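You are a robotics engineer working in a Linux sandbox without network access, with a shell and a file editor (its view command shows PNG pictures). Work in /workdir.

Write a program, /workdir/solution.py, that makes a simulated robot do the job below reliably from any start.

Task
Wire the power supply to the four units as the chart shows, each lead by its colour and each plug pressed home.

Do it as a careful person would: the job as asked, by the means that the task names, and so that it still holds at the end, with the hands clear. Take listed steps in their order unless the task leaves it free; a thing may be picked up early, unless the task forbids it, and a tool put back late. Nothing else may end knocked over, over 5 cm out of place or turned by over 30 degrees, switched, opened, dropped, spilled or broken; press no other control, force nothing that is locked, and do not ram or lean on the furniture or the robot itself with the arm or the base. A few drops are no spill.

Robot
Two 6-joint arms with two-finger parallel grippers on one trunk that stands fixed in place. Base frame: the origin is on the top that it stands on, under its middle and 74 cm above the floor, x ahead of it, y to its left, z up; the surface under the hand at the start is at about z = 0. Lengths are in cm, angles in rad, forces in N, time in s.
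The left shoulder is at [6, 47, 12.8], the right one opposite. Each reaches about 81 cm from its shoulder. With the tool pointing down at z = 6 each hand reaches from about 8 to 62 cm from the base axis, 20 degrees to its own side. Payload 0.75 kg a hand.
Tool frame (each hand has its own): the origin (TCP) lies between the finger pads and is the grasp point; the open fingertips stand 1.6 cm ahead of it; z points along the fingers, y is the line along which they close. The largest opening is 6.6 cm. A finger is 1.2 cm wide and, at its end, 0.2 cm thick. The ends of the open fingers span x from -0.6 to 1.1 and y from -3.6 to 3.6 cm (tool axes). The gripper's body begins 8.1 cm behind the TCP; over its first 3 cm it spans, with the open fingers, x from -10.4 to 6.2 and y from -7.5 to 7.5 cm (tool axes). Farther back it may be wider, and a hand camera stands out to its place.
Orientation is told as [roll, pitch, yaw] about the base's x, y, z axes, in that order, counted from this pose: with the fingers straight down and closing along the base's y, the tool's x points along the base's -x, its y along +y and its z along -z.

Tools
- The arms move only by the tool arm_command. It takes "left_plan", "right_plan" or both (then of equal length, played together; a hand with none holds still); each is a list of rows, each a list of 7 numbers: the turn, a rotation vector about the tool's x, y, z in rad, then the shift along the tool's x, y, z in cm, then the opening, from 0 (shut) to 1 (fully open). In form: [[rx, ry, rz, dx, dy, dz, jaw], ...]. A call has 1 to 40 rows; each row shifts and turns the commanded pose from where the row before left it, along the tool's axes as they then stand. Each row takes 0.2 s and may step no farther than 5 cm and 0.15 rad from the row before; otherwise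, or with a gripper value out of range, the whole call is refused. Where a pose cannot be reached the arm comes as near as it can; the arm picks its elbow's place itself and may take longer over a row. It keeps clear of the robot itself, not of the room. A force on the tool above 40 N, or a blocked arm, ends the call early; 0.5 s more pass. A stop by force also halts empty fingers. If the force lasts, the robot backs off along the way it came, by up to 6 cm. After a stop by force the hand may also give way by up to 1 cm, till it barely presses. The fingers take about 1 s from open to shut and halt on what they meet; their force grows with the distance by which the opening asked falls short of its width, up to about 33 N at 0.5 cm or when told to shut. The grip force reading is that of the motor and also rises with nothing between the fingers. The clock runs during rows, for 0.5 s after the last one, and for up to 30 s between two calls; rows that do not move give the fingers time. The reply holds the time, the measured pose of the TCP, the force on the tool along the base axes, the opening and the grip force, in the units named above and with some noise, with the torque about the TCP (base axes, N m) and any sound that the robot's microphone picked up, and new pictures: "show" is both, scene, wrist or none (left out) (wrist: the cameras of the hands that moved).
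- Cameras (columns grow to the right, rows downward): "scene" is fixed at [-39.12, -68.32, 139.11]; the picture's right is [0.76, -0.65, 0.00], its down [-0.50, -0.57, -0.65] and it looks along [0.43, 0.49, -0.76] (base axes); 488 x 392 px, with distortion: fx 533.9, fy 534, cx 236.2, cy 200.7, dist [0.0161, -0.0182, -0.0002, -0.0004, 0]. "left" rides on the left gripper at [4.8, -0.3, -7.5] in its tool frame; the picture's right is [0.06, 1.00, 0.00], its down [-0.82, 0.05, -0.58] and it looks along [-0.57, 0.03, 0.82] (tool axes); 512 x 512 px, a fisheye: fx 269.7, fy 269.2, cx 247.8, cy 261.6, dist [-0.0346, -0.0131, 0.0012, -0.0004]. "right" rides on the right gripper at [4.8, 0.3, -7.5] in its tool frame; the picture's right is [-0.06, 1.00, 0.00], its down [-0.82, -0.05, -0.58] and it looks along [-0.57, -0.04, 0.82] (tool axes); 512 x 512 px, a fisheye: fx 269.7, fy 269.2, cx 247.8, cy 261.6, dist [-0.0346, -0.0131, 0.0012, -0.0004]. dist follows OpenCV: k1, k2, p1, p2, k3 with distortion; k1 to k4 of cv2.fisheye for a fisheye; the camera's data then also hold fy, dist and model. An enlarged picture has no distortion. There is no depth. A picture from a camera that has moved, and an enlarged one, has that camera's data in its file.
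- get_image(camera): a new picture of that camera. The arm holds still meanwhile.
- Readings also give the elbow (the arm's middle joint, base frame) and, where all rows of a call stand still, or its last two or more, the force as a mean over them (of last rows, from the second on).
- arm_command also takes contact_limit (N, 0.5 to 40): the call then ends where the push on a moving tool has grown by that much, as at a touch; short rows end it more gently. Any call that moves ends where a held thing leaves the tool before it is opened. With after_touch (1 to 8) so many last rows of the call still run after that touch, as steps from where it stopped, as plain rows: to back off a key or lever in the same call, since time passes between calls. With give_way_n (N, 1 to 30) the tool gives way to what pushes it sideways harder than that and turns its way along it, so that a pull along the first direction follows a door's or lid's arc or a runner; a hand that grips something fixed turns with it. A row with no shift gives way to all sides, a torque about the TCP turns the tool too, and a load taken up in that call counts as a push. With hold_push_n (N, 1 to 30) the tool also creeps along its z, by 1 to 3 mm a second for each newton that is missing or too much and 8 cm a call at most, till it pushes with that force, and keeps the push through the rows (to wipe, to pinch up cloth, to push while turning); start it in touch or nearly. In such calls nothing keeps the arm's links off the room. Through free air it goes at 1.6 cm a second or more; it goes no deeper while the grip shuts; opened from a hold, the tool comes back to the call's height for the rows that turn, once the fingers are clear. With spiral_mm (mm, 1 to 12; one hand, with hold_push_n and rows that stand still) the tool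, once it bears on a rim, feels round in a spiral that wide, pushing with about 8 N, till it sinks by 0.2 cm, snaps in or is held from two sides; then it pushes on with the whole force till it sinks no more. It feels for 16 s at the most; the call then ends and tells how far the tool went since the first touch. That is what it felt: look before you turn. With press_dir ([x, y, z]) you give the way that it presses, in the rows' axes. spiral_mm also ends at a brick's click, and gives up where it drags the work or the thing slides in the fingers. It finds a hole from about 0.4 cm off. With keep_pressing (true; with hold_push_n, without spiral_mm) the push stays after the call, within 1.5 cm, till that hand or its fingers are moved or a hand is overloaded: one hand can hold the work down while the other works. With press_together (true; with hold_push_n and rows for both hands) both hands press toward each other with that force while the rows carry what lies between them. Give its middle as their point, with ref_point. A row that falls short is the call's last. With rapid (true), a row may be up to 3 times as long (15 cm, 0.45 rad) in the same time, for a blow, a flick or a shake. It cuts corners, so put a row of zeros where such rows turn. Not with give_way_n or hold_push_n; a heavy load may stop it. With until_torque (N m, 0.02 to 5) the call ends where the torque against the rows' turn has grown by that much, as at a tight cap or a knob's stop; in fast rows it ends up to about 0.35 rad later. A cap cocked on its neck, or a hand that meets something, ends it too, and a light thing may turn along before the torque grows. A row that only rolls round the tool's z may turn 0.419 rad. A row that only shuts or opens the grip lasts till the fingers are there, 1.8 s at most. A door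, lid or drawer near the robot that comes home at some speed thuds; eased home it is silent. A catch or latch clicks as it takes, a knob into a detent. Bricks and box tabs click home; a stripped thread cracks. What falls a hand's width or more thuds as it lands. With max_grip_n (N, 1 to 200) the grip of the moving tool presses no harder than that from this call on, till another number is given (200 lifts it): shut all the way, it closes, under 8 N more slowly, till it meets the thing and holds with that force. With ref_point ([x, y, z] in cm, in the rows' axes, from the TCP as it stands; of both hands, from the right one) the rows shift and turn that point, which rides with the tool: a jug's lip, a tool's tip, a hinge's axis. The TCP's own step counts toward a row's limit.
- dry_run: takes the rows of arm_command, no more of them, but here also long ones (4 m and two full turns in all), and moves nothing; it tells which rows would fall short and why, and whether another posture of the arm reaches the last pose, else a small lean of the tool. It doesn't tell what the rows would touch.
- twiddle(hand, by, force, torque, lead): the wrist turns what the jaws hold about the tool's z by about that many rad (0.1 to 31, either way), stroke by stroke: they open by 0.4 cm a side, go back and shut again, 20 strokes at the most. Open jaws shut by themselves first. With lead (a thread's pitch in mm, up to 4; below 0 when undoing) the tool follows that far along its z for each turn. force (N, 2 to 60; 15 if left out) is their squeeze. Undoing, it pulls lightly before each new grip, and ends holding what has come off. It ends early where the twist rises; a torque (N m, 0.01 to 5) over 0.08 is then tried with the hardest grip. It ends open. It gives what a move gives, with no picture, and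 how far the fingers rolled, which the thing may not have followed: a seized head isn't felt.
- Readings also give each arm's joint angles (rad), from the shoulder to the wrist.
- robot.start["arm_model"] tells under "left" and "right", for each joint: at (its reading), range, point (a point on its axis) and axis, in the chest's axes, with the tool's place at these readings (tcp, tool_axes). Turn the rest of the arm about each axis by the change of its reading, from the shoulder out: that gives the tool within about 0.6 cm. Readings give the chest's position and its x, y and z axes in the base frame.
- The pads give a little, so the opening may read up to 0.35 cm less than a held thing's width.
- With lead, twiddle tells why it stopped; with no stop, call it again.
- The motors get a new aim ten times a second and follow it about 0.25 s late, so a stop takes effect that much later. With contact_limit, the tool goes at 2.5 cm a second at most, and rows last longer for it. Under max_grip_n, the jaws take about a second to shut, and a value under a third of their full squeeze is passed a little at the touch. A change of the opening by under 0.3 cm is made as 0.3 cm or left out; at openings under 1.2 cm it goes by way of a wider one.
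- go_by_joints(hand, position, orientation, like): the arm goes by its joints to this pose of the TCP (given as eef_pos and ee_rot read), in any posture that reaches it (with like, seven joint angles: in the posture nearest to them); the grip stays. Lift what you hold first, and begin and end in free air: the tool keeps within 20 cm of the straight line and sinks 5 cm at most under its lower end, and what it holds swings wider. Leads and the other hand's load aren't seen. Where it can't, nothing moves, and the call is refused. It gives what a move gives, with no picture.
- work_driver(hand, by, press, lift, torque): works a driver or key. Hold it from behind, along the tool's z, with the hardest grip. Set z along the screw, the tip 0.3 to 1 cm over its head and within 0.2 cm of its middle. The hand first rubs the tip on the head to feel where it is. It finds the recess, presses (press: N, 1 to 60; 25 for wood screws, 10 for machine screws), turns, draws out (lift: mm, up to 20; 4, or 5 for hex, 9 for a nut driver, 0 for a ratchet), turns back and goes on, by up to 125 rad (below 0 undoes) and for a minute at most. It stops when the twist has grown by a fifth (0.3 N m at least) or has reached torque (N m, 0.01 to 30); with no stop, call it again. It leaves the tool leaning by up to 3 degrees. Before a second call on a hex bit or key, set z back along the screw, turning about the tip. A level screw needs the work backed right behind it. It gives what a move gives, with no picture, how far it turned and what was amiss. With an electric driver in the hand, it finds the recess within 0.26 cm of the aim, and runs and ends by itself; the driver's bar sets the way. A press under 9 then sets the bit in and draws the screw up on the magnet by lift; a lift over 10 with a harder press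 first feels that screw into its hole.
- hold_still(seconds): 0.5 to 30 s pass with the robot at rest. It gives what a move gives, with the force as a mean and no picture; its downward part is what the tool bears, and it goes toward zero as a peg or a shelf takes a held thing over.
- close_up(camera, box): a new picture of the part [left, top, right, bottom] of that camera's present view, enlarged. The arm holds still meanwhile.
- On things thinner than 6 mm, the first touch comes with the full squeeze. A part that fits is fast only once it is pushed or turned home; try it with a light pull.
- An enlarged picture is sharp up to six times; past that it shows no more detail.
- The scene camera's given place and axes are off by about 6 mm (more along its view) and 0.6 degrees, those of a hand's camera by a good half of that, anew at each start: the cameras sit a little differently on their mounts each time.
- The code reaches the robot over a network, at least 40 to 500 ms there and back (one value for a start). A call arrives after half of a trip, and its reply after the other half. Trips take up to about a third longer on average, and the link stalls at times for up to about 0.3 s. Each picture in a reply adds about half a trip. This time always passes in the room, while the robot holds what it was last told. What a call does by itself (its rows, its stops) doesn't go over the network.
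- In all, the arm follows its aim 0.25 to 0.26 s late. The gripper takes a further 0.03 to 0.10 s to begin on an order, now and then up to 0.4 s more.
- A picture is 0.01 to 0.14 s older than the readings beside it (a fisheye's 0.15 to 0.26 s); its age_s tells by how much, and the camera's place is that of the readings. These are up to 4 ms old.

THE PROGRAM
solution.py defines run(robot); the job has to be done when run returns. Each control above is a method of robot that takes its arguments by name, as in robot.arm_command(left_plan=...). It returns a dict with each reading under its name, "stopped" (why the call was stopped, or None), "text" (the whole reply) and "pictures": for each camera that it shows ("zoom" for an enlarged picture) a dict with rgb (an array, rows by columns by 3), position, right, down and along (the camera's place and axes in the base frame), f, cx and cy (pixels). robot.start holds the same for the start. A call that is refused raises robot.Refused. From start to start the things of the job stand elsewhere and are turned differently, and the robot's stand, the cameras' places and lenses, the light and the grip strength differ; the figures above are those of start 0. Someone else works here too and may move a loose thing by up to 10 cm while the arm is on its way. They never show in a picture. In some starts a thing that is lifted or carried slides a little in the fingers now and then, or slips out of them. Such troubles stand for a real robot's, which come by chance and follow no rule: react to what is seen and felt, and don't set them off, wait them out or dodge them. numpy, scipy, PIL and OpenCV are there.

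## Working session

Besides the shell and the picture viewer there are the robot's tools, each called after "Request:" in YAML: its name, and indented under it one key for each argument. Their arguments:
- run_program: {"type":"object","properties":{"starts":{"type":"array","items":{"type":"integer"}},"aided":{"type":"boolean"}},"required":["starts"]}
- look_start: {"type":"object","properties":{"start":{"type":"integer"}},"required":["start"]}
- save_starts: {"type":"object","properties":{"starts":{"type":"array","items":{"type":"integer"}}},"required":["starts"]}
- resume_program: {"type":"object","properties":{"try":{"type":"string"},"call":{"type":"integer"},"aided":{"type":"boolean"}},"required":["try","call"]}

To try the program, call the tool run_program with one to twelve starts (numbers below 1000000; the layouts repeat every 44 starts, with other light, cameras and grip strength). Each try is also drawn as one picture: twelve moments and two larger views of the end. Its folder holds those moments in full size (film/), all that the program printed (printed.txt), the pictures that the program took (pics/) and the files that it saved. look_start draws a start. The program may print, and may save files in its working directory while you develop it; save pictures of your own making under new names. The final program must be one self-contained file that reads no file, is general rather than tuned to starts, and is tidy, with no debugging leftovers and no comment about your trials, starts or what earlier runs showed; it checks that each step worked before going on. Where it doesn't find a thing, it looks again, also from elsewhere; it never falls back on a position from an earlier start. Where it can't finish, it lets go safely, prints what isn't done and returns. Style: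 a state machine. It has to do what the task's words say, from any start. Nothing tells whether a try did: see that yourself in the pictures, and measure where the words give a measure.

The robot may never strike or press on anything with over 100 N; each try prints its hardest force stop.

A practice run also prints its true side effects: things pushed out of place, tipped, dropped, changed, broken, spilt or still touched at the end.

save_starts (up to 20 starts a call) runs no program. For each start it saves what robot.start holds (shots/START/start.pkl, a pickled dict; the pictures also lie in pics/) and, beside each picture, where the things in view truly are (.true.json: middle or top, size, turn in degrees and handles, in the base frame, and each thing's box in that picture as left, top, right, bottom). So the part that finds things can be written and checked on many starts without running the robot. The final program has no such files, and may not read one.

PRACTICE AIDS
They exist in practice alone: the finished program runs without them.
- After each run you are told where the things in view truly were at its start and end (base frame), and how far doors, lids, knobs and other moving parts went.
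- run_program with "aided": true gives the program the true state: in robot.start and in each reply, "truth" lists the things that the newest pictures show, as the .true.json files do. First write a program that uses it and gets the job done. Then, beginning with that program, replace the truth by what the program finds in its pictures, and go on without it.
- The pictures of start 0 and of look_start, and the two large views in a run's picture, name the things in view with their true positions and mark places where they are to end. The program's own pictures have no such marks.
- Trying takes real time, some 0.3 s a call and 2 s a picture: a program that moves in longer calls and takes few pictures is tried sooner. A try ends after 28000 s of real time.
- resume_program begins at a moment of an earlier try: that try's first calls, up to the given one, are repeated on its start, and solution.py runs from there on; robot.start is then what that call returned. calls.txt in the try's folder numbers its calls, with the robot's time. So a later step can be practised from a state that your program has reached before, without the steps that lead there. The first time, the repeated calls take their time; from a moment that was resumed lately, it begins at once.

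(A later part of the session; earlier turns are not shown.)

```bash
cd /workdir && cp solution.py tmp/final_064.py && for d in runs/057_* runs/06[0-3]_*; do [ -d $d ] && echo "$d $(wc -l < $d/calls.txt) calls, pics $(ls $d/pics/*.png | wc -l), $(stat -c %y $d/pics/000_scene.png 2>/dev/null| cut -c6-19) -> $(stat -c %y $d/printed.txt | cut -c6-19)"; done; ls runs/063_start40; stat -c '%y %n' tmp/final_0*.py
```

```text
runs/057_start30 404 calls, pics 119, 01-01 00:00:00 -> 01-04 18:43:59
runs/057_start31 2576 calls, pics 996, 01-01 00:00:00 -> 01-04 21:39:03
runs/057_start32 548 calls, pics 160, 01-01 00:00:00 -> 01-04 19:18:52
runs/057_start33 498 calls, pics 142, 01-01 00:00:00 -> 01-04 18:55:15
runs/057_start34 480 calls, pics 148, 01-01 00:00:00 -> 01-04 19:09:45
runs/057_start35 441 calls, pics 133, 01-01 00:00:00 -> 01-04 18:43:12
runs/057_start36 422 calls, pics 136, 01-01 00:00:00 -> 01-04 19:04:58
runs/057_start37 415 calls, pics 131, 01-01 00:00:00 -> 01-04 18:43:33
runs/057_start38 528 calls, pics 157, 01-01 00:00:00 -> 01-04 19:09:06
runs/057_start39 660 calls, pics 169, 01-01 00:00:00 -> 01-04 19:26:02
runs/060_start133 571 calls, pics 184, 01-01 00:00:00 -> 01-04 23:53:55
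runs/060_start135 543 calls, pics 199, 01-01 00:00:00 -> 01-04 23:44:02
runs/060_start136 642 calls, pics 194, 01-01 00:00:00 -> 01-05 00:01:53
runs/060_start137 626 calls, pics 211, 01-01 00:00:00 -> 01-04 23:52:49
runs/060_start138 621 calls, pics 196, 01-01 00:00:00 -> 01-05 00:03:21
runs/060_start141 538 calls, pics 188, 01-01 00:00:00 -> 01-04 23:47:56
runs/060_start144 550 calls, pics 174, 01-01 00:00:00 -> 01-04 23:57:40
runs/060_start145 496 calls, pics 163, 01-01 00:00:00 -> 01-04 23:42:48
runs/060_start146 650 calls, pics 224, 01-01 00:00:00 -> 01-04 23:59:48
runs/060_start147 1699 calls, pics 496, 01-01 00:00:00 -> 01-05 00:52:53
runs/060_start153 611 calls, pics 181, 01-01 00:00:00 -> 01-04 23:50:37
runs/060_start154 429 calls, pics 144, 01-01 00:00:00 -> 01-04 23:42:51
runs/061_start145 474 calls, pics 144, 01-01 00:00:00 -> 01-05 01:11:35
runs/061_start147 177 calls, pics 52, 01-01 00:00:00 -> 01-05 00:59:31
runs/062_start13 256 calls, pics 85, 01-01 00:00:00 -> 01-05 01:22:57
runs/062_start145 346 calls, pics 121, 01-01 00:00:00 -> 01-05 01:29:32
runs/062_start79 187 calls, pics 60, 01-01 00:00:00 -> 01-05 01:18:13
runs/062_start95 182 calls, pics 56, 01-01 00:00:00 -> 01-05 01:18:13
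runs/063_start1002 723 calls, pics 182, 01-01 00:00:00 -> 01-05 02:09:21
runs/063_start1007 587 calls, pics 166, 01-01 00:00:00 -> 01-05 01:43:44
runs/063_start1012 2984 calls, pics 865, 01-01 00:00:00 -> 01-05 03:49:27
runs/063_start1017 700 calls, pics 171, 01-01 00:00:00 -> 01-05 01:51:51
runs/063_start1022 652 calls, pics 161, 01-01 00:00:00 -> 01-05 02:05:35
runs/063_start1025 546 calls, pics 139, 01-01 00:00:00 -> 01-05 01:37:27
runs/063_start1032 632 calls, pics 164, 01-01 00:00:00 -> 01-05 01:46:15
runs/063_start1043 734 calls, pics 180, 01-01 00:00:00 -> 01-05 02:01:23
runs/063_start40 672 calls, pics 165, 01-01 00:00:00 -> 01-05 01:56:35
runs/063_start41 616 calls, pics 156, 01-01 00:00:00 -> 01-05 01:58:54
runs/063_start42 603 calls, pics 162, 01-01 00:00:00 -> 01-05 01:44:55
runs/063_start43 642 calls, pics 161, 01-01 00:00:00 -> 01-05 01:58:49
calls.txt
film
film.png
pics
printed.txt
solution.py
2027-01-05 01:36:37.625713777 +0000 tmp/final_063.py
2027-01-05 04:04:14.242664135 +0000 tmp/final_064.py
```

Request:
run_program:
  starts: [2024,2055,2027,2031,2036,2040,2045,2049,2052,2060]

```text
start 2024: the program ran to its end; ended at 759 s after 522 calls; force stops 0; side effects: none; picture: runs/065_start2024/film.png
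truly, at the start (base frame, cm): red lead middle [23.8, -3.0, 0.3]; red plug middle [15.3, 0.2, 0.7], turned 83.0 degrees; red plug middle [14.7, -4.0, 0.7], turned 83.0 degrees; blue lead middle [23.9, 32.6, 0.4]; blue plug middle [15.9, 37.9, 0.7], turned 68.0 degrees; blue plug middle [15.3, 33.8, 0.7], turned 67.0 degrees; yellow lead middle [25.4, 27.7, 0.4]; yellow plug middle [16.4, 27.5, 0.6], turned 105.0 degrees; yellow plug middle [17.3, 23.6, 0.6], turned 103.0 degrees; green lead middle [44.6, -19.1, 0.3]; green plug middle [35.4, -18.9, 0.7], turned 102.0 degrees; green plug middle [36.3, -23.0, 0.7], turned 102.0 degrees; machine base middle [32.8, 13.7, 2.3], turned -90.0 degrees; wiring chart middle [59.2, 21.9, 13.3], turned -89.0 degrees; new temperature probe middle [31.6, -31.8, 2.8], turned -90.0 degrees; probe holder middle [31.6, -31.8, 1.2], turned -90.0 degrees
truly, at the end (base frame, cm): red lead middle [33.8, 16.5, 13.4]; red plug middle [28.7, 10.5, 6.0], turned 41.0 degrees; red plug middle [38.0, 23.7, 6.0], turned -34.0 degrees; blue lead middle [32.5, 17.3, 12.4]; blue plug middle [38.0, 17.1, 6.0], turned -79.0 degrees; blue plug middle [28.5, 23.6, 6.0], turned 107.0 degrees; yellow lead middle [36.1, 6.3, 9.6]; yellow plug middle [38.1, 10.5, 6.0], turned -145.0 degrees; yellow plug middle [28.8, 3.9, 6.0], turned -69.0 degrees; green lead middle [33.9, 11.5, 13.4]; green plug middle [38.2, 3.9, 6.0], turned -145.0 degrees; green plug middle [28.6, 17.0, 6.0], turned -133.0 degrees; head cover middle [29.8, -52.0, 6.7], turned -90.0 degrees; new temperature probe middle [31.6, -31.8, 2.8], turned -90.0 degrees; probe holder middle [31.6, -31.8, 1.2], turned -90.0 degrees; steamer head leaflet middle [61.7, -52.1, 13.3], turned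 -90.0 degrees

start 2055: the program ran to its end; ended at 1341 s after 862 calls; force stops 0; side effects: none; picture: runs/065_start2055/film.png
truly, at the start (base frame, cm): red lead middle [21.0, 3.0, 0.3]; red plug middle [12.8, 7.0, 0.7], turned 77.0 degrees; red plug middle [11.8, 2.9, 0.7], turned 77.0 degrees; blue lead middle [41.1, 44.9, 0.3]; blue plug middle [32.5, 48.0, 0.7], turned 83.0 degrees; blue plug middle [32.0, 43.9, 0.7], turned 83.0 degrees; yellow lead middle [18.5, 31.7, 0.3]; yellow plug middle [9.5, 33.2, 0.7], turned 94.0 degrees; yellow plug middle [9.8, 29.1, 0.7], turned 94.0 degrees; green lead middle [24.9, -14.9, 0.3]; green plug middle [15.7, -14.1, 0.7], turned 98.0 degrees; green plug middle [16.3, -18.2, 0.7], turned 98.0 degrees; steamer head leaflet middle [56.1, -50.9, 13.3], turned -90.0 degrees; head cover middle [24.3, -50.3, 6.7], turned -90.0 degrees; new temperature probe middle [26.4, -30.1, 2.8], turned -90.0 degrees; probe holder middle [26.4, -30.1, 1.2], turned -90.0 degrees
truly, at the end (base frame, cm): red lead middle [25.6, 19.9, 8.4]; red plug middle [24.2, 11.9, 6.0], turned -84.0 degrees; red plug middle [33.7, 25.0, 6.0], turned 28.0 degrees; blue lead middle [28.6, 22.8, 11.4]; blue plug middle [24.4, 25.1, 6.0], turned 100.0 degrees; blue plug middle [33.7, 18.4, 6.0], turned 177.0 degrees; yellow lead middle [28.9, 7.9, 8.1]; yellow plug middle [33.6, 11.8, 6.0], turned -67.0 degrees; yellow plug middle [24.1, 5.3, 6.0], turned -78.0 degrees; green lead middle [28.6, 12.3, 13.5]; green plug middle [33.6, 5.2, 6.0], turned -150.0 degrees; green plug middle [24.2, 18.5, 6.0], turned -130.0 degrees; head cover middle [24.3, -50.3, 6.7], turned -90.0 degrees; new temperature probe middle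 [26.4, -30.1, 2.8], turned -90.0 degrees; probe holder middle [26.4, -30.1, 1.2], turned -90.0 degrees; steamer head leaflet middle [56.1, -50.9, 13.3], turned -90.0 degrees
PICK: the blue plug is not where it was
PICK: the blue plug keeps moving away
INSERT: the blue plug has turned too far in the fingers
CARRY: the left arm was stopped

start 2027: the program ran to its end; ended at 972 s after 713 calls; force stops 1, the hardest at 40 N; side effects: none; picture: runs/065_start2027/film.png
truly, at the start (base frame, cm): red lead middle [28.4, 6.7, 0.3]; red plug middle [19.4, 7.8, 0.7], turned 96.0 degrees; red plug middle [19.8, 3.6, 0.7], turned 96.0 degrees; blue lead middle [32.3, 46.7, 0.3]; blue plug middle [24.0, 43.0, 0.7], turned 127.0 degrees; blue plug middle [26.5, 39.7, 0.7], turned 127.0 degrees; yellow lead middle [24.5, 26.6, 0.3]; yellow plug middle [15.7, 24.1, 0.7], turned 119.0 degrees; yellow plug middle [17.8, 20.5, 0.7], turned 119.0 degrees; green lead middle [32.6, -8.4, 0.3]; green plug middle [23.6, -6.9, 0.7], turned 94.0 degrees; green plug middle [23.8, -11.1, 0.7], turned 94.0 degrees; machine base middle [37.1, 12.5, 2.3], turned -90.0 degrees; wiring chart middle [60.5, 19.7, 13.3], turned -87.0 degrees; new temperature probe middle [35.3, -33.0, 2.8], turned -90.0 degrees; probe holder middle [35.3, -33.0, 1.2], turned -90.0 degrees
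truly, at the end (base frame, cm): red lead middle [34.2, 17.5, 10.4]; red plug middle [32.8, 9.3, 6.0], turned -72.0 degrees; red plug middle [42.3, 22.4, 6.0], turned 15.0 degrees; blue lead middle [35.5, 17.1, 7.6]; blue plug middle [42.3, 15.8, 6.0], turned 76.0 degrees; blue plug middle [32.9, 22.5, 6.0], turned -56.0 degrees; yellow lead middle [37.4, 4.0, 12.6]; yellow plug middle [32.8, 2.7, 6.0], turned -51.0 degrees; yellow plug middle [42.2, 9.2, 6.0], turned 45.0 degrees; green lead middle [40.0, 11.3, 12.3]; green plug middle [32.9, 15.8, 6.0], turned 78.0 degrees; green plug middle [42.2, 2.6, 6.0], turned -153.0 degrees; head cover middle [33.1, -53.2, 6.7], turned -90.0 degrees; new temperature probe middle [35.3, -33.0, 2.8], turned -90.0 degrees; probe holder middle [35.3, -33.0, 1.2], turned -90.0 degrees; scrap tray middle [26.5, -73.9, 1.1], turned -90.0 degrees
PICK: the blue plug lies too close to something
PRESS: the left arm was stopped
PICK: the red plug is not where it was

start 2031: the program ran to its end; ended at 907 s after 563 calls; force stops 0; side effects: none; picture: runs/065_start2031/film.png
truly, at the start (base frame, cm): red lead middle [43.7, 1.3, 0.3]; red plug middle [35.5, 3.0, 0.7], turned 97.0 degrees; red plug middle [36.0, -1.1, 0.7], turned 97.0 degrees; blue lead middle [41.4, 50.6, 0.3]; blue plug middle [32.8, 53.7, 0.7], turned 83.0 degrees; blue plug middle [32.3, 49.6, 0.7], turned 83.0 degrees; yellow lead middle [21.6, 36.2, 0.3]; yellow plug middle [13.0, 33.7, 0.7], turned 114.0 degrees; yellow plug middle [14.7, 29.9, 0.7], turned 114.0 degrees; green lead middle [35.3, -12.0, 0.3]; green plug middle [26.6, -9.1, 0.7], turned 85.0 degrees; green plug middle [26.2, -13.2, 0.7], turned 85.0 degrees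; head cover middle [27.6, -45.7, 6.7], turned -89.0 degrees; steamer head leaflet middle [59.5, -45.2, 13.3], turned -89.0 degrees; new temperature probe middle [29.1, -25.4, 2.8], turned -89.0 degrees; probe holder middle [29.1, -25.4, 1.2], turned -89.0 degrees
truly, at the end (base frame, cm): red lead middle [31.6, 20.6, 12.0]; red plug middle [34.4, 30.1, 6.0], turned -76.0 degrees; red plug middle [25.3, 16.7, 6.0], turned 73.0 degrees; blue lead middle [30.9, 29.3, 8.1]; blue plug middle [25.0, 29.9, 6.0], turned 108.0 degrees; blue plug middle [34.5, 23.5, 6.0], turned 7.0 degrees; yellow lead middle [30.1, 13.3, 13.3]; yellow plug middle [34.7, 16.9, 6.0], turned -160.0 degrees; yellow plug middle [25.5, 10.1, 6.0], turned -94.0 degrees; green lead middle [31.8, 18.2, 11.5]; green plug middle [34.9, 10.4, 6.0], turned -148.0 degrees; green plug middle [25.2, 23.2, 6.0], turned 158.0 degrees; head cover middle [27.6, -45.7, 6.7], turned -89.0 degrees; new temperature probe middle [29.1, -25.4, 2.8], turned -89.0 degrees; probe holder middle [29.1, -25.4, 1.2], turned -89.0 degrees; steamer head leaflet middle [59.5, -45.2, 13.3], turned -89.0 degrees

start 2036: the program ran to its end; ended at 815 s after 578 calls; force stops 1, the hardest at 40 N; side effects: none; picture: runs/065_start2036/film.png
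truly, at the start (base frame, cm): red lead middle [22.5, -4.3, 0.3]; red plug middle [14.5, 0.2, 0.7], turned 74.0 degrees; red plug middle [13.3, -3.9, 0.7], turned 74.0 degrees; blue lead middle [44.1, 44.2, 0.3]; blue plug middle [35.7, 47.8, 0.7], turned 80.0 degrees; blue plug middle [35.0, 43.7, 0.7], turned 80.0 degrees; yellow lead middle [31.4, 37.8, 0.3]; yellow plug middle [22.3, 37.9, 0.7], turned 103.0 degrees; yellow plug middle [23.2, 33.9, 0.7], turned 103.0 degrees; green lead middle [39.4, -16.0, 0.3]; green plug middle [32.8, -14.4, 0.7], turned 78.0 degrees; green plug middle [31.9, -18.5, 0.7], turned 78.0 degrees; head cover middle [26.2, -51.1, 6.7], turned -90.0 degrees; steamer head leaflet middle [58.1, -51.6, 13.3], turned -90.0 degrees; new temperature probe middle [28.3, -30.9, 2.8], turned -90.0 degrees; probe holder middle [28.3, -30.9, 1.2], turned -90.0 degrees
truly, at the end (base frame, cm): red lead middle [32.0, 17.2, 12.8]; red plug middle [25.8, 11.3, 6.0], turned 37.0 degrees; red plug middle [35.3, 24.5, 6.0], turned -20.0 degrees; blue lead middle [30.3, 19.3, 13.8]; blue plug middle [35.2, 17.9, 6.0], turned -24.0 degrees; blue plug middle [25.8, 24.5, 6.0], turned 93.0 degrees; yellow lead middle [32.9, 7.0, 9.9]; yellow plug middle [35.1, 11.2, 6.0], turned -154.0 degrees; yellow plug middle [25.8, 4.7, 6.0], turned -83.0 degrees; green lead middle [32.5, 11.4, 10.4]; green plug middle [35.2, 4.7, 6.0], turned 146.0 degrees; green plug middle [25.8, 17.9, 6.0], turned 107.0 degrees; head cover middle [26.2, -51.1, 6.7], turned -90.0 degrees; new temperature probe middle [28.3, -30.9, 2.8], turned -90.0 degrees; probe holder middle [28.3, -30.9, 1.2], turned -90.0 degrees; steamer head leaflet middle [58.1, -51.6, 13.3],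 turned -90.0 degrees
PRESS: the left arm was stopped

start 2040: the program ran to its end; ended at 1261 s after 837 calls; force stops 5, the hardest at 40 N; side effects: none; picture: runs/065_start2040/film.png
truly, at the start (base frame, cm): red lead middle [44.5, -14.4, 0.3]; red plug middle [36.7, -9.5, 0.7], turned 71.0 degrees; red plug middle [35.4, -13.5, 0.7], turned 71.0 degrees; blue lead middle [40.1, 38.1, 0.3]; blue plug middle [32.2, 42.7, 0.7], turned 74.0 degrees; blue plug middle [31.0, 38.7, 0.7], turned 74.0 degrees; yellow lead middle [46.0, 33.3, 0.6]; yellow plug middle [38.6, 28.5, 0.6], turned -63.0 degrees; yellow plug middle [40.2, 27.2, 0.7], turned -38.0 degrees; green lead middle [46.6, -23.3, 0.3]; green plug middle [42.9, -14.7, 0.7], turned 60.0 degrees; green plug middle [40.8, -18.3, 0.7], turned 60.0 degrees; machine base middle [38.5, 11.0, 2.3], turned -96.0 degrees; wiring chart middle [61.0, -5.4, 13.3], turned -97.0 degrees; new temperature probe middle [32.1, -34.0, 2.8], turned -96.0 degrees; probe holder middle [32.1, -34.0, 1.2], turned -96.0 degrees
truly, at the end (base frame, cm): red lead middle [41.3, 4.6, 7.0]; red plug middle [44.0, 13.7, 6.0], turned -60.0 degrees; red plug middle [33.2, 1.7, 6.0], turned -148.0 degrees; blue lead middle [41.1, 13.5, 7.9]; blue plug middle [34.6, 14.8, 6.0], turned -57.0 degrees; blue plug middle [43.2, 7.3, 6.0], turned 177.0 degrees; yellow lead middle [39.8, 9.8, 7.8]; yellow plug middle [42.5, 0.8, 6.3], turned -3.0 degrees; yellow plug middle [35.4, 21.4, 6.0], turned 45.0 degrees; green lead middle [40.6, 12.9, 12.5]; green plug middle [44.7, 20.4, 6.0], turned -88.0 degrees; green plug middle [33.9, 8.3, 6.0], turned 85.0 degrees; head cover middle [27.9, -53.9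, 6.7], turned -96.0 degrees; new temperature probe middle [32.1, -34.0, 2.8], turned -96.0 degrees; probe holder middle [32.1, -34.0, 1.2], turned -96.0 degrees; steamer head leaflet middle [59.6, -57.6, 13.3], turned -96.0 degrees
PRESS: the right arm was stopped
CARRY: the yellow plug cannot be seated as it is held
PRESS: the left arm was stopped
PRESS: the left arm was stopped
PRESS: the left arm was stopped
PRESS: the left arm was stopped
Not done: socket D has no plug that is seen to be home.

start 2045: the program ran to its end; ended at 973 s after 591 calls; force stops 0; side effects: none; picture: runs/065_start2045/film.png
truly, at the start (base frame, cm): red lead middle [32.2, -7.3, 0.5]; red plug middle [23.4, -4.8, 0.6], turned 87.0 degrees; red plug middle [23.2, -9.2, 0.7], turned 90.0 degrees; blue lead middle [34.2, 43.4, 0.3]; blue plug middle [26.6, 48.6, 0.7], turned 69.0 degrees; blue plug middle [25.1, 44.7, 0.7], turned 69.0 degrees; yellow lead middle [39.2, 33.4, 0.3]; yellow plug middle [30.2, 34.8, 0.7], turned 95.0 degrees; yellow plug middle [30.5, 30.6, 0.7], turned 95.0 degrees; green lead middle [23.8, -10.2, 0.3]; green plug middle [14.7, -10.3, 0.7], turned 105.0 degrees; green plug middle [15.7, -14.4, 0.7], turned 104.0 degrees; machine base middle [32.2, 12.7, 2.3], turned -89.0 degrees; wiring chart middle [57.9, 16.2, 13.3], turned -88.0 degrees; new temperature probe middle [31.4, -32.8, 2.8], turned -89.0 degrees; probe holder middle [31.4, -32.8, 1.2], turned -89.0 degrees
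truly, at the end (base frame, cm): red lead middle [29.2, 17.4, 11.1]; red plug middle [28.0, 9.4, 6.0], turned -84.0 degrees; red plug middle [37.2, 22.7, 6.0], turned -31.0 degrees; blue lead middle [34.9, 22.1, 7.8]; blue plug middle [27.8, 22.5, 6.0], turned 96.0 degrees; blue plug middle [37.3, 16.1, 6.0], turned 15.0 degrees; yellow lead middle [36.2, 3.5, 9.4]; yellow plug middle [28.2, 2.7, 6.0], turned -60.0 degrees; yellow plug middle [37.4, 9.5, 6.0], turned 2.0 degrees; green lead middle [33.7, 10.3, 8.2]; green plug middle [27.9, 16.0, 6.0], turned -53.0 degrees; green plug middle [37.5, 2.9, 6.0], turned -138.0 degrees; head cover middle [29.7, -53.0, 6.7], turned -89.0 degrees; new temperature probe middle [31.4, -32.8, 2.8], turned -89.0 degrees; probe holder middle [31.4, -32.8, 1.2], turned -89.0 degrees; steamer head leaflet middle [61.5, -52.9, 13.3], turned -89.0 degrees
PICK: the blue plug keeps moving away

start 2049: the program ran to its end; ended at 1062 s after 744 calls; force stops 0; side effects: none; picture: runs/065_start2049/film.png
truly, at the start (base frame, cm): red lead middle [26.3, 3.7, 0.3]; red plug middle [17.5, 6.2, 0.7], turned 87.0 degrees; red plug middle [17.3, 2.0, 0.7], turned 87.0 degrees; blue lead middle [46.6, 48.7, 0.3]; blue plug middle [37.5, 49.4, 0.7], turned 99.0 degrees; blue plug middle [38.2, 45.2, 0.7], turned 99.0 degrees; yellow lead middle [43.2, 29.0, 0.3]; yellow plug middle [36.7, 35.2, 0.7], turned 55.0 degrees; yellow plug middle [34.3, 31.7, 0.7], turned 55.0 degrees; green lead middle [33.9, -4.0, 0.3]; green plug middle [25.2, -6.8, 0.7], turned 121.0 degrees; green plug middle [27.3, -10.4, 0.7], turned 121.0 degrees; machine base middle [35.4, 12.6, 2.3], turned -86.0 degrees; wiring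 chart middle [60.4, 9.3, 13.3], turned -90.0 degrees; new temperature probe middle [37.1, -32.9, 2.8], turned -86.0 degrees; probe holder middle [37.1, -32.9, 1.2], turned -86.0 degrees
truly, at the end (base frame, cm): red lead middle [36.2, 15.0, 7.8]; red plug middle [39.7, 22.8, 6.0], turned -150.0 degrees; red plug middle [31.4, 8.9, 6.0], turned -68.0 degrees; blue lead middle [38.0, 21.7, 11.0]; blue plug middle [30.4, 22.1, 6.0], turned -28.0 degrees; blue plug middle [40.2, 16.2, 6.0], turned 142.0 degrees; yellow lead middle [33.1, 8.0, 8.7]; yellow plug middle [31.9, 2.3, 6.0], turned -62.0 degrees; yellow plug middle [40.8, 9.6, 6.0], turned 28.0 degrees; green lead middle [36.8, 10.5, 13.5]; green plug middle [30.8, 15.5, 6.0], turned 77.0 degrees; green plug middle [41.3, 3.1, 6.0], turned -167.0 degrees; head cover middle [36.5, -53.2, 6.7], turned -86.0 degrees; new temperature probe middle [37.1, -32.9, 2.8], turned -86.0 degrees; probe holder middle [37.1, -32.9, 1.2], turned -86.0 degrees; scrap tray middle [31.5, -74.4, 1.1], turned -86.0 degrees
PICK: the yellow plug is not where it was
PICK: the yellow plug keeps moving away
PICK: the yellow plug is not where it was
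PICK: the yellow plug is not where it was

start 2052: the program ran to its end; ended at 1847 s after 1040 calls; force stops 0; side effects: none; picture: runs/065_start2052/film.png
truly, at the start (base frame, cm): red lead middle [28.6, -6.1, 0.3]; red plug middle [21.2, -0.8, 0.7], turned 67.0 degrees; red plug middle [19.6, -4.6, 0.7], turned 67.0 degrees; blue lead middle [53.3, 40.8, 0.3]; blue plug middle [47.2, 47.7, 0.7], turned 55.0 degrees; blue plug middle [44.9, 44.2, 0.7], turned 55.0 degrees; yellow lead middle [42.9, 38.3, 0.3]; yellow plug middle [34.0, 36.5, 0.7], turned 115.0 degrees; yellow plug middle [35.7, 32.7, 0.7], turned 115.0 degrees; green lead middle [41.6, -18.2, 0.3]; green plug middle [32.6, -16.9, 0.7], turned 95.0 degrees; green plug middle [32.9, -21.1, 0.7], turned 95.0 degrees; machine base middle [37.7, 13.2, 2.3], turned -96.0 degrees; wiring chart middle [59.6, 5.1, 13.3], turned -99.0 degrees; new temperature probe middle [31.6, -31.9, 2.8], turned -96.0 degrees; probe holder middle [31.6, -31.9, 1.2], turned -96.0 degrees
truly, at the end (base frame, cm): red lead middle [38.4, 15.7, 13.1]; red plug middle [43.9, 22.5, 6.0], turned -118.0 degrees; red plug middle [33.2, 10.4, 6.0], turned 98.0 degrees; blue lead middle [37.2, 16.7, 8.9]; blue plug middle [43.2, 15.9, 6.0], turned -75.0 degrees; blue plug middle [34.6, 23.5, 6.0], turned 122.0 degrees; yellow lead middle [37.4, 7.3, 7.7]; yellow plug middle [32.6, 3.8, 6.0], turned -58.0 degrees; yellow plug middle [40.0, 8.7, 6.5], turned -173.0 degrees; green lead middle [40.3, 10.8, 11.3]; green plug middle [33.9, 16.9, 6.0], turned -59.0 degrees; green plug middle [41.9, 2.8, 6.0], turned -176.0 degrees; head cover middle [27.5, -51.8, 6.7], turned -96.0 degrees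; new temperature probe middle [31.6, -31.9, 2.8], turned -96.0 degrees; probe holder middle [31.6, -31.9, 1.2], turned -96.0 degrees; steamer head leaflet middle [59.2, -55.4, 13.3], turned -96.0 degrees
PICK: the yellow plug is not where it was
PINCH_CORD: the fingers did not close on the yellow cord alone
FIND_PLUGS: no loose yellow plug is to be seen
PINCH_CORD: the fingers did not close on the yellow cord alone
PLAN_TUG: the yellow lead is out of the hands' reach
FIND_PLUGS: no loose yellow plug is to be seen
FIND_PLUGS: no loose yellow plug is to be seen
Not done: socket C has no plug that is seen to be home.

start 2060: the program ran to its end; ended at 924 s after 529 calls; force stops 0; side effects: none; picture: runs/065_start2060/film.png
truly, at the start (base frame, cm): red lead middle [23.2, -5.2, 0.7]; red plug middle [14.1, -4.2, 0.7], turned 100.0 degrees; red plug middle [14.9, -8.4, 0.7], turned 100.0 degrees; blue lead middle [41.0, 45.7, 0.3]; blue plug middle [32.3, 42.8, 0.7], turned 123.0 degrees; blue plug middle [34.6, 39.2, 0.7], turned 123.0 degrees; yellow lead middle [41.6, 27.5, 0.3]; yellow plug middle [35.0, 33.8, 0.7], turned 60.0 degrees; yellow plug middle [32.9, 30.1, 0.7], turned 60.0 degrees; green lead middle [39.9, -15.0, 0.3]; green plug middle [31.3, -18.0, 0.7], turned 122.0 degrees; green plug middle [33.5, -21.6, 0.7], turned 122.0 degrees; machine base middle [35.3, 9.7, 2.3], turned -97.0 degrees; wiring chart middle [62.4, 1.3, 13.3], turned -96.0 degrees; new temperature probe middle [28.5, -35.3, 2.8], turned -97.0 degrees; probe holder middle [28.5, -35.3, 1.2], turned -97.0 degrees
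truly, at the end (base frame, cm): red lead middle [34.9, 12.3, 12.8]; red plug middle [41.6, 18.9, 6.0], turned -135.0 degrees; red plug middle [30.7, 6.9, 6.0], turned 106.0 degrees; blue lead middle [35.2, 13.6, 13.0]; blue plug middle [40.9, 12.4, 6.0], turned -56.0 degrees; blue plug middle [32.3, 20.0, 6.0], turned 95.0 degrees; yellow lead middle [33.7, 5.8, 11.6]; yellow plug middle [30.0, 0.4, 6.0], turned -62.0 degrees; yellow plug middle [40.1, 5.8, 6.0], turned -10.0 degrees; green lead middle [36.0, 5.3, 13.4]; green plug middle [31.5, 13.4, 6.0], turned 25.0 degrees; green plug middle [39.3, -0.7, 6.0], turned -139.0 degrees; head cover middle [24.2, -55.1, 6.7], turned -97.0 degrees; new temperature probe middle [28.5, -35.3, 2.8], turned -97.0 degrees; probe holder middle [28.5, -35.3, 1.2], turned -97.0 degrees; steamer head leaflet middle [55.8, -59.2, 13.3], turned -97.0 degrees
```

```bash
cd /workdir && for d in runs/065_*; do echo "$d $(wc -l < $d/calls.txt) calls, pics $(ls $d/pics/*.png | wc -l), $(stat -c %y $d/printed.txt | cut -c6-19)"; done; ls runs/065_start2040/pics/*.png | head -20 | xargs -n1 basename | tr '\n' ' '; cat src/35_chart.py; cat dev/montage.py
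```

```text
runs/065_start2024 522 calls, pics 130, 01-05 04:04:58
runs/065_start2027 713 calls, pics 203, 01-05 04:34:25
runs/065_start2031 563 calls, pics 151, 01-05 04:04:43
runs/065_start2036 578 calls, pics 150, 01-05 04:28:22
runs/065_start2040 837 calls, pics 215, 01-05 04:45:59
runs/065_start2045 591 calls, pics 146, 01-05 04:16:41
runs/065_start2049 744 calls, pics 200, 01-05 04:22:43
runs/065_start2052 1040 calls, pics 294, 01-05 04:51:41
runs/065_start2055 862 calls, pics 223, 01-05 04:35:55
runs/065_start2060 529 calls, pics 142, 01-05 04:04:56
000_left.png 000_right.png 000_scene.png 005_right.png 009_right.png 013_right.png 016_right.png 022_left.png 026_left.png 030_left.png 034_left.png 037_left.png 042_right.png 046_right.png 051_left.png 055_left.png 059_left.png 063_left.png 067_left.png 071_left.png 

# ---------------------------------------------------------------- the chart

# Its own frame is laid out like the base's. Each dot stands for the socket of the same number.
CHART_DOTS = np.array([(x, y, z) for y, z in ((0.6, 18.2), (-6.15, 6.0)) for x in (-14.1, -4.7, 4.7, 14.1)])
DOT_SPACING = 9.4
CHART_FRONT, CHART_HALF_WIDTH, CHART_HEIGHT, CHART_LEAN = -9.7, 21.0, 26.5, rad(61)


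def find_chart(views):
    """The chart's pose and the colour of each dot that was seen; None if the views do not show it."""
    spots = [(view.pose.p, view.rays(pixel), radius / view.focal[0], colour)
             for view in views for colour in HUES for pixel, radius in zip(*view.blobs(colour))]
    if len(spots) < 5:
        return None
    eyes, rays, sizes, colours = (np.array(column) for column in zip(*spots))

    def misses(x):
        to_dots = Pose(turn(UP * x[2]), [x[0], x[1], 0])(CHART_DOTS) - eyes[:, None]
        radius = sizes[:, None] * norm(to_dots, axis=2)
        off = np.cross(to_dots, rays[:, None])
        return off, np.where((radius > 0.5) & (radius < 1.2), norm(off, axis=2), np.inf)

    reach = (CHART_DOTS[4, 2] - eyes[:, 2]) / np.minimum(rays[:, 2], -1e-3)
    lower = (eyes + rays * reach[:, None])[(sizes * reach > 0.5) & (sizes * reach < 1.2), :2]
    best, most = None, 0
    for a, b in itertools.permutations(lower, 2):
        steps = round(norm(b - a) / DOT_SPACING)
        along = unit(b - a)
        back = np.array([-along[1], along[0]])
        if 1 <= steps <= 3 and abs(norm(b - a) - steps * DOT_SPACING) < 1.5 and back @ a > 0:
            for first in CHART_DOTS[4:8 - steps]:
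                x = np.r_[a - first[0] * along - first[1] * back, np.arctan2(along[1], along[0])]
                fits = np.clip(1 - (misses(x)[1].min(axis=0) / 2.5) ** 2, 0, 1).sum()
                if fits > most:
                    best, most = x, fits
    if most < 4:
        return None
    for within in (2.2, 1.3):
        near = misses(best)[1] < within
        if near.any(axis=0).sum() < 5:
            return None
        best = least_squares(lambda x: misses(x)[0][near].ravel(), best, loss="soft_l1", f_scale=0.3).x
    read = {k: Counter(colours[near[:, k]].tolist()).most_common(1)[0][0] for k in range(8) if near[:, k].any()}
    return Pose(turn(UP * best[2]), [best[0], best[1], 0]), read


def wiring_of(dots):
    """Each colour's supply socket and unit socket; None unless the dots that were read settle all four."""
    wiring = {colour: [] for colour in HUES}
    for row in (range(4), range(4, 8)):
        found = {dots[k]: k for k in row if k in dots}
        if len(found) < max(3, sum(k in dots for k in row)):
            return None
        for colour in HUES:
            wiring[colour].append(found.get(colour, sum(row) - sum(found.values())))
    return wiring
import sys, glob, os
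from PIL import Image, ImageDraw
run, cols, size, first, last = sys.argv[1], int(sys.argv[2]), int(sys.argv[3]), int(sys.argv[4]), int(sys.argv[5])
step = int(sys.argv[6]) if len(sys.argv) > 6 else 1
files = sorted(((int(os.path.basename(f).split('_')[0]), f) for f in glob.glob(f'runs/{run}/pics/*.png')))
files = [(n, f) for n, f in files if first <= n <= last and 'zoom' not in f][::step]
rows = (len(files) + cols - 1) // cols
im = Image.new('RGB', (cols * size, rows * size))
for k, (n, f) in enumerate(files):
    t = Image.open(f).convert('RGB').resize((size, size), Image.LANCZOS)
    ImageDraw.Draw(t).text((2, 2), os.path.basename(f)[:-4], fill=(255, 255, 0))
    im.paste(t, (k % cols * size, k // cols * size))
im.save('tmp/m.png'); print(len(files), im.size)
```

View /workdir/runs/065_start2040/film.png

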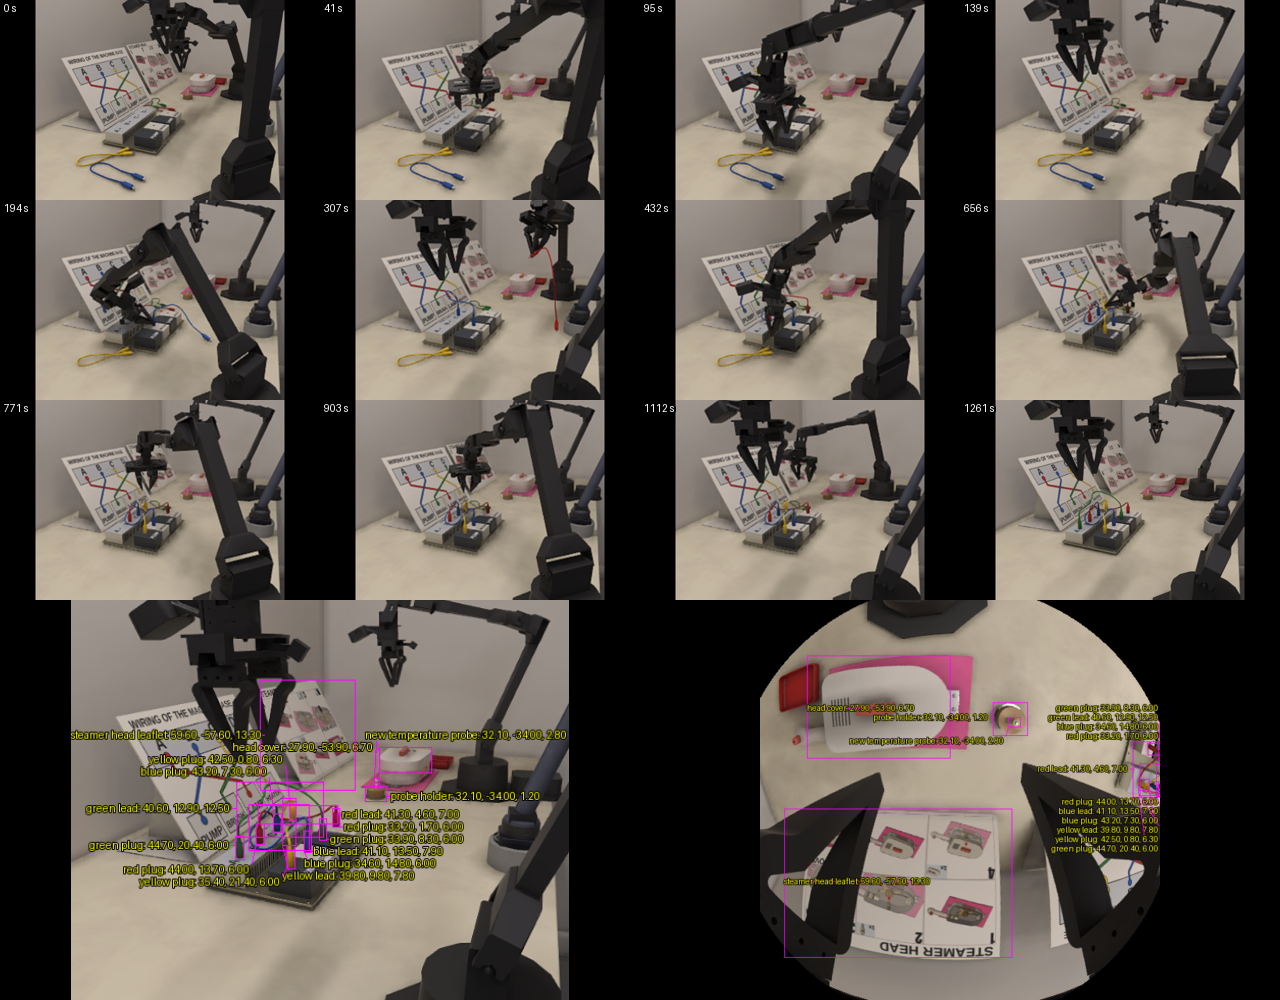

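View /workdir/runs/065_start2052/film.png

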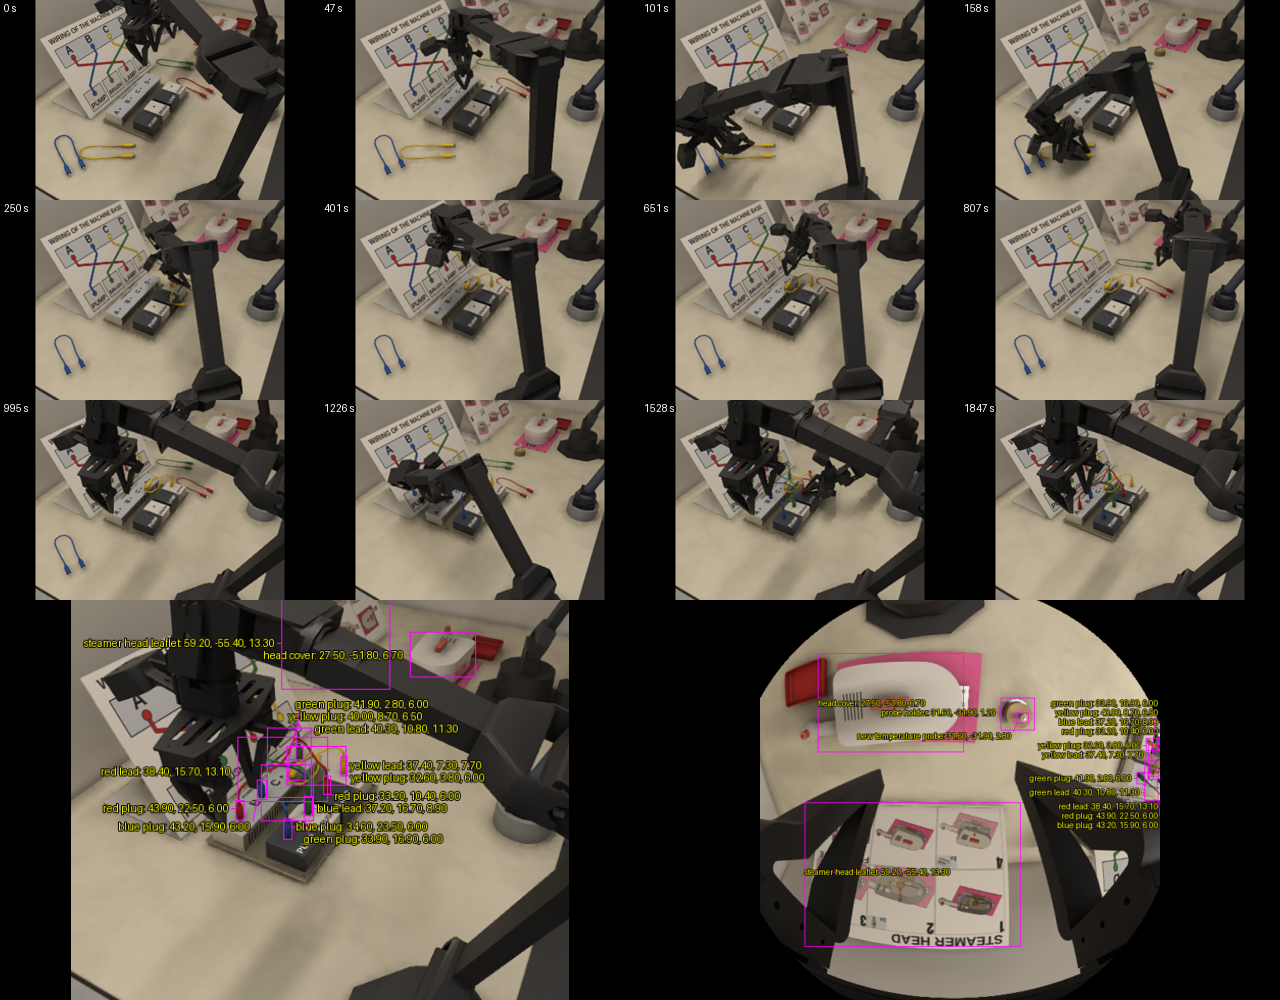

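```bash
cd /workdir && cut -c1-110 runs/065_start2052/calls.txt | sed -n 100,175p | head -5; python dev/montage.py 065_start2052 5 384 95 215 && cp tmp/m.png tmp/m2052.png; sed -n 1,200p src/40_plug.py
```

```text
100 182.0 s arm_command
101 182.9 s arm_command
102 183.8 s arm_command
103 184.7 s arm_command
104 185.8 s arm_command
26 (1920, 2304)


# ---------------------------------------------------------------- plugs

# The plug's profile: places along it, counted from its middle toward the pin, and radii.
PIN = np.array([(2.27, 0.157), (2.105, 0.272), (1.345, 0.272)])
BODY = np.array([(1.345, 0.562), (1.227, 0.639), (-1.106, 0.639), (-1.33, 0.528)])
RELIEF = np.array([(-1.33, 0.392), (-2.27, 0.282)])
CORD = np.array([(-2.27, 0.18), (-3.2, 0.18)])
PIN_TIP, BODY_FRONT, BODY_REAR, RELIEF_END = PIN[0, 0], BODY[0, 0], BODY[-1, 0], RELIEF[-1, 0]
BODY_RADIUS, CORD_RADIUS, HOME_DEPTH = BODY[1, 1], CORD[0, 1], PIN_TIP - BODY_FRONT

# Balls that cover a plug's coloured parts and the start of its cord: places along it and radii.
PLUG_COVER = np.array([(0.85, 0.76), (0.3, 0.74), (-0.3, 0.74), (-0.85, 0.74), (-1.6, 0.5), (-2.1, 0.42), (-2.6, 0.32),
                       (-3.1, 0.32)])

# Where the outline is sampled: along the sides, and at angles (degrees) round each chamfered end.
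SIDE_SAMPLES = np.array([(along, BODY_RADIUS) for along in np.linspace(-1.0, 1.1, 8)]
                        + [(along, np.interp(-along, -RELIEF[:, 0], RELIEF[:, 1])) for along in (-1.75, -2.1)]
                        + [(along, PIN[1, 1]) for along in (1.75, 1.95)])
END_SAMPLES = [(PIN[0], PIN[1], (15, 35, 55, 72, 85)), (BODY[0], BODY[1], (25, 45, 62, 80)),
               (BODY[3], BODY[2], (12, 25, 45, 62)), (RELIEF[1], RELIEF[1], (40,))]


class Plug:
    """A plug's middle and the direction in which its pin points."""

    def __init__(self, centre, axis, score=0.0):
        self.centre, self.axis, self.score = np.array(centre, float), unit(axis), score

    def at(self, along):
        return self.centre + np.multiply.outer(along, self.axis)

    def moved(self, pose):
        return Plug(pose(self.centre), pose.R @ self.axis, self.score)

    def swung(self, rotvec, pivot):
        axis = turn(rotvec) @ self.axis
        return Plug(self.at(pivot) - pivot * axis, axis)

    @property
    def tip(self):
        return self.at(PIN_TIP)

    @property
    def floor(self):
        """The height of whatever the plug rests on."""
        return max(0.0, min(self.centre[2] - BODY_RADIUS, self.tip[2]))

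    def settled(self, eye):
        """A plug that seems to lie just off the table or the base's top, moved onto it along the line of sight."""
        sight, height = self.centre - eye, self.centre[2] - BODY_RADIUS
        gaps = [gap for gap in (height, height - TOP) if -0.45 < gap < 0.65 and abs(self.axis[2]) < 0.25]
        if not gaps or unit(sight)[2] > -0.3:
            return self
        return Plug(self.centre - sight * gaps[0] / sight[2], self.axis, self.score)


def plug_outline(centres, axes, eye):
    """Points on each plug's outline as seen from eye, their outward directions, and which part colour from none."""
    c, a = centres[:, None], axes[:, None]
    sight = unit(c - eye)
    facing = np.sum(sight * a, axis=2)
    side = unit(np.cross(a, sight))
    along, radii = np.vstack([SIDE_SAMPLES, SIDE_SAMPLES * [1, -1]]).T
    points, normals = [c + along[:, None] * a + radii[:, None] * side], [np.sign(radii)[:, None] * side]
    coloured = [(along < BODY_FRONT) & ((along > BODY_REAR) | (np.abs(facing) < 0.7))]
    for (end, rim), (start, radius), angles in END_SAMPLES:
        angles = rad(np.r_[angles, 180 - np.array(angles)])[:, None]
        sight = unit(c + end * a - eye)
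        ahead = np.sign(end) * unit(a - np.sum(a * sight, axis=2, keepdims=True) * sight)
        outward = np.cos(angles) * side + np.sin(angles) * ahead
        lengthwise = np.sum(outward * a, axis=2, keepdims=True)
        radial = outward - lengthwise * a
        on_face = np.abs(lengthwise * (end - start)) > norm(radial, axis=2, keepdims=True) * (radius - rim)
        points.append(c + np.where(on_face, end, start) * a + np.where(on_face, rim, radius) * unit(radial))
        normals.append(outward)
        off_middle = np.abs(np.sum((points[-1] - c) * side, axis=2))
        coloured.append((off_middle > 0.3) | (facing > -0.1) if end == BODY_FRONT else off_middle > 0.45)
    return tuple(np.concatenate(parts, axis=1) for parts in (points, normals, coloured))


def behind_blocks(base, eye, points):
    """Whether the machine base stands between eye and each point."""
    start = base.local(eye)
    way = (base.local(points) - start)[..., None, None, :] + 1e-9
    cuts = (BLOCKS + [[0.1], [-0.1]] - start) / way
    enter, leave = cuts.min(axis=-2).max(axis=-1), cuts.max(axis=-2).min(axis=-1)
    return np.any((enter < leave) & (enter > 0) & (enter < 1), axis=-1)


class Guesses:
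    """Plug poses to be refined, trusted to within swing and, at pivot, shift (a length, or three as columns)."""

    def __init__(self, plugs, shift, swing, pivot=0.0):
        self.pivot, self.places = pivot, np.array([plug.at(pivot) for plug in plugs])
        self.axes = np.array([plug.axis for plug in plugs])
        self.sideways = np.array([across(axis) for axis in self.axes])
        self.trust = np.linalg.inv(block_diag(np.dot(shift, np.eye(3)), swing, swing)).T
        self.x = np.zeros((len(plugs), 5))

    def poses(self, change=0.0):
        x = self.x + change
        axes = unit(self.axes + np.einsum("nk,nkj->nj", x[:, 3:], self.sideways))
        return self.places + x[:, :3] - self.pivot * axes, axes

    def improve(self, misses, weight):
        """One damped Gauss-Newton step; misses(centres, axes) gives a row for each guess."""
        r = misses(*self.poses())
        slope = np.stack([(misses(*self.poses(0.02 * step)) - r) / 0.02 for step in np.eye(5)], axis=2)
        prior = self.trust @ self.trust.T
        normal = np.einsum("nk,nki,nkj->nij", weight, slope, slope) + prior + np.diag([2, 2, 2, 6, 6])
        step = np.linalg.solve(normal, (np.einsum("nk,nki,nk->ni", weight, slope, r) + self.x @ prior)[..., None])
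        self.x -= step[..., 0] / np.maximum(1, np.abs(step[..., 0] / [1, 1, 1, 0.35, 0.35]).max(axis=1, keepdims=True))


def fit_edges(view, colour, guesses):
    """The guesses as they come to lie on the edges in an enlarged view, pin included, scored by their strength."""
    image = np.sqrt(cv2.GaussianBlur(view.rgb.astype(np.float32), (0, 0), 1.0) + 4)
    steps = np.arange(-12, 12.1, 0.5)
    for softness in (5, 4, 3, 2, 2, 1.5, 1.2, 1, 1, 1):
        points, normals, _ = plug_outline(*guesses.poses(), view.pose.p)
        pixels = view.pixels(points)
        normals = unit(view.pixels(points + 0.01 * normals) - pixels)
        lines = pixels[:, :, None] + steps[:, None] * normals[:, :, None]
        profiles = view.sample(image, lines.reshape(len(points), -1, 2)).reshape(*lines.shape[:3], 3)
        rise = norm(profiles[:, :, 4:] - profiles[:, :, :-4], axis=-1)
        clear = view.uncovered(colour, lines.reshape(len(points), -1, 2)).reshape(lines.shape[:3])[..., 2:-2]
        rise *= (rise >= ndimage.maximum_filter1d(rise, 7, axis=-1)) & clear \
            & np.all((lines > 0) & (lines < view.size - 1), axis=(2, 3))[..., None]
        strength = rise / (rise + 0.6) / (1 + (steps[2:-2] / (1.5 * softness)) ** 2)
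        edges = pixels + steps[2:-2][strength.argmax(axis=-1), None] * normals

        def misses(centres, axes):
            return np.sum((view.pixels(plug_outline(centres, axes, view.pose.p)[0]) - edges) * normals, axis=-1)

        guesses.improve(misses, strength.max(axis=-1) / softness ** 2)
    scores = np.where(view.uncovered(colour, pixels), strength.max(axis=-1), 0.45).mean(axis=1)
    return map(Plug, *guesses.poses(), scores)


class PlugFinder:
    """Fits the plug's shape to the patches of one colour in views of an unchanged scene, leaving out a known twin's."""

    def __init__(self, views, colour, base, twin=None):
        self.views, self.colour, self.base, self.twin = views, colour, base, twin

    def _seen(self, view, points):
        seen = view.shows(points) & view.uncovered(self.colour, view.pixels(points)) \
            & ~behind_blocks(self.base, view.pose.p, points)
        if self.twin is not None:
            balls = self.twin.at(PLUG_COVER[:, 0]) - view.pose.p
            beside = np.sum(balls ** 2, axis=1) - (unit(points - view.pose.p) @ balls.T) ** 2 > PLUG_COVER[:, 1] ** 2
            seen &= beside.all(axis=-1)
        return seen

    def without(self, twin):
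        return PlugFinder(self.views, self.colour, self.base, twin)

    def would_show(self, plug):
        return any(norm(plug.centre - view.pose.p) < 40 and self._seen(view, plug.at(np.array([-2.0, 0.0, 1.5]))).all()
                   for view in self.views)

    def _misses(self, centres, axes):
        """How far each outline point lies from the patch's edge, and the plug under the table, in expected errors."""
        misses = []
        for view in self.views:
            points = plug_outline(centres, axes, view.pose.p)[0]
            pixels = view.pixels(points)
            depth = ndimage.map_coordinates(view.colour_depth(self.colour), np.moveaxis(pixels[..., ::-1], -1, 0),
                                            order=1, mode="nearest") + 0.4
            scale = view.focal[0] / norm(points - view.pose.p, axis=2)
            misses.append(depth / np.hypot(0.6, 0.025 * scale))
        lowest = centres[:, 2:] + np.minimum(PIN_TIP * axes[:, 2:] - 0.1, -BODY_RADIUS + 0.05)
        return np.concatenate(misses + [np.minimum(lowest, 0) / 0.15], axis=1)

    def _usable(self, centres, axes):
        outlines = [plug_outline(centres, axes, view.pose.p) for view in self.views]
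        return np.concatenate([coloured & self._seen(view, points)
                               for view, (points, _, coloured) in zip(self.views, outlines)], axis=1)

    def fit(self, guesses):
        """The guess that comes to agree best with the patches."""
        for softness in (12, 10, 8, 6, 5, 4, 3, 3, 2, 2, 2, 2):
            weight = self._usable(*guesses.poses()) / (1 + (self._misses(*guesses.poses())[:, :-1] / softness) ** 2)
            guesses.improve(self._misses, np.c_[weight, np.ones(len(weight))])
        return max(map(self.rated, map(Plug, *guesses.poses())), key=lambda plug: plug.score)

    def sharpen(self, plug, shift=0.4):
        """The plug as the edges in the first view place it; the patches tell little of its lean toward the camera."""
        view = self.views[0]
        sight = unit(plug.at(BODY_FRONT) - view.pose.p)
        hinge = unit(np.cross(plug.axis, sight))
        guesses = [plug.swung(hinge * angle, BODY_FRONT).moved(Pose(p=far * sight))
                   for angle in rad(np.arange(-24, 25, 4)) for far in (-0.3, 0.0, 0.3)]
        sharp = max(fit_edges(view, self.colour, Guesses(guesses, shift, 0.3, BODY_FRONT)),
                    key=lambda fit: fit.score - 0.22 * angle_between(fit.axis, plug.axis))
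        return Plug(sharp.centre, sharp.axis, plug.score) if sharp.score > 0.36 else plug

    def held(self, guess, tool):
```

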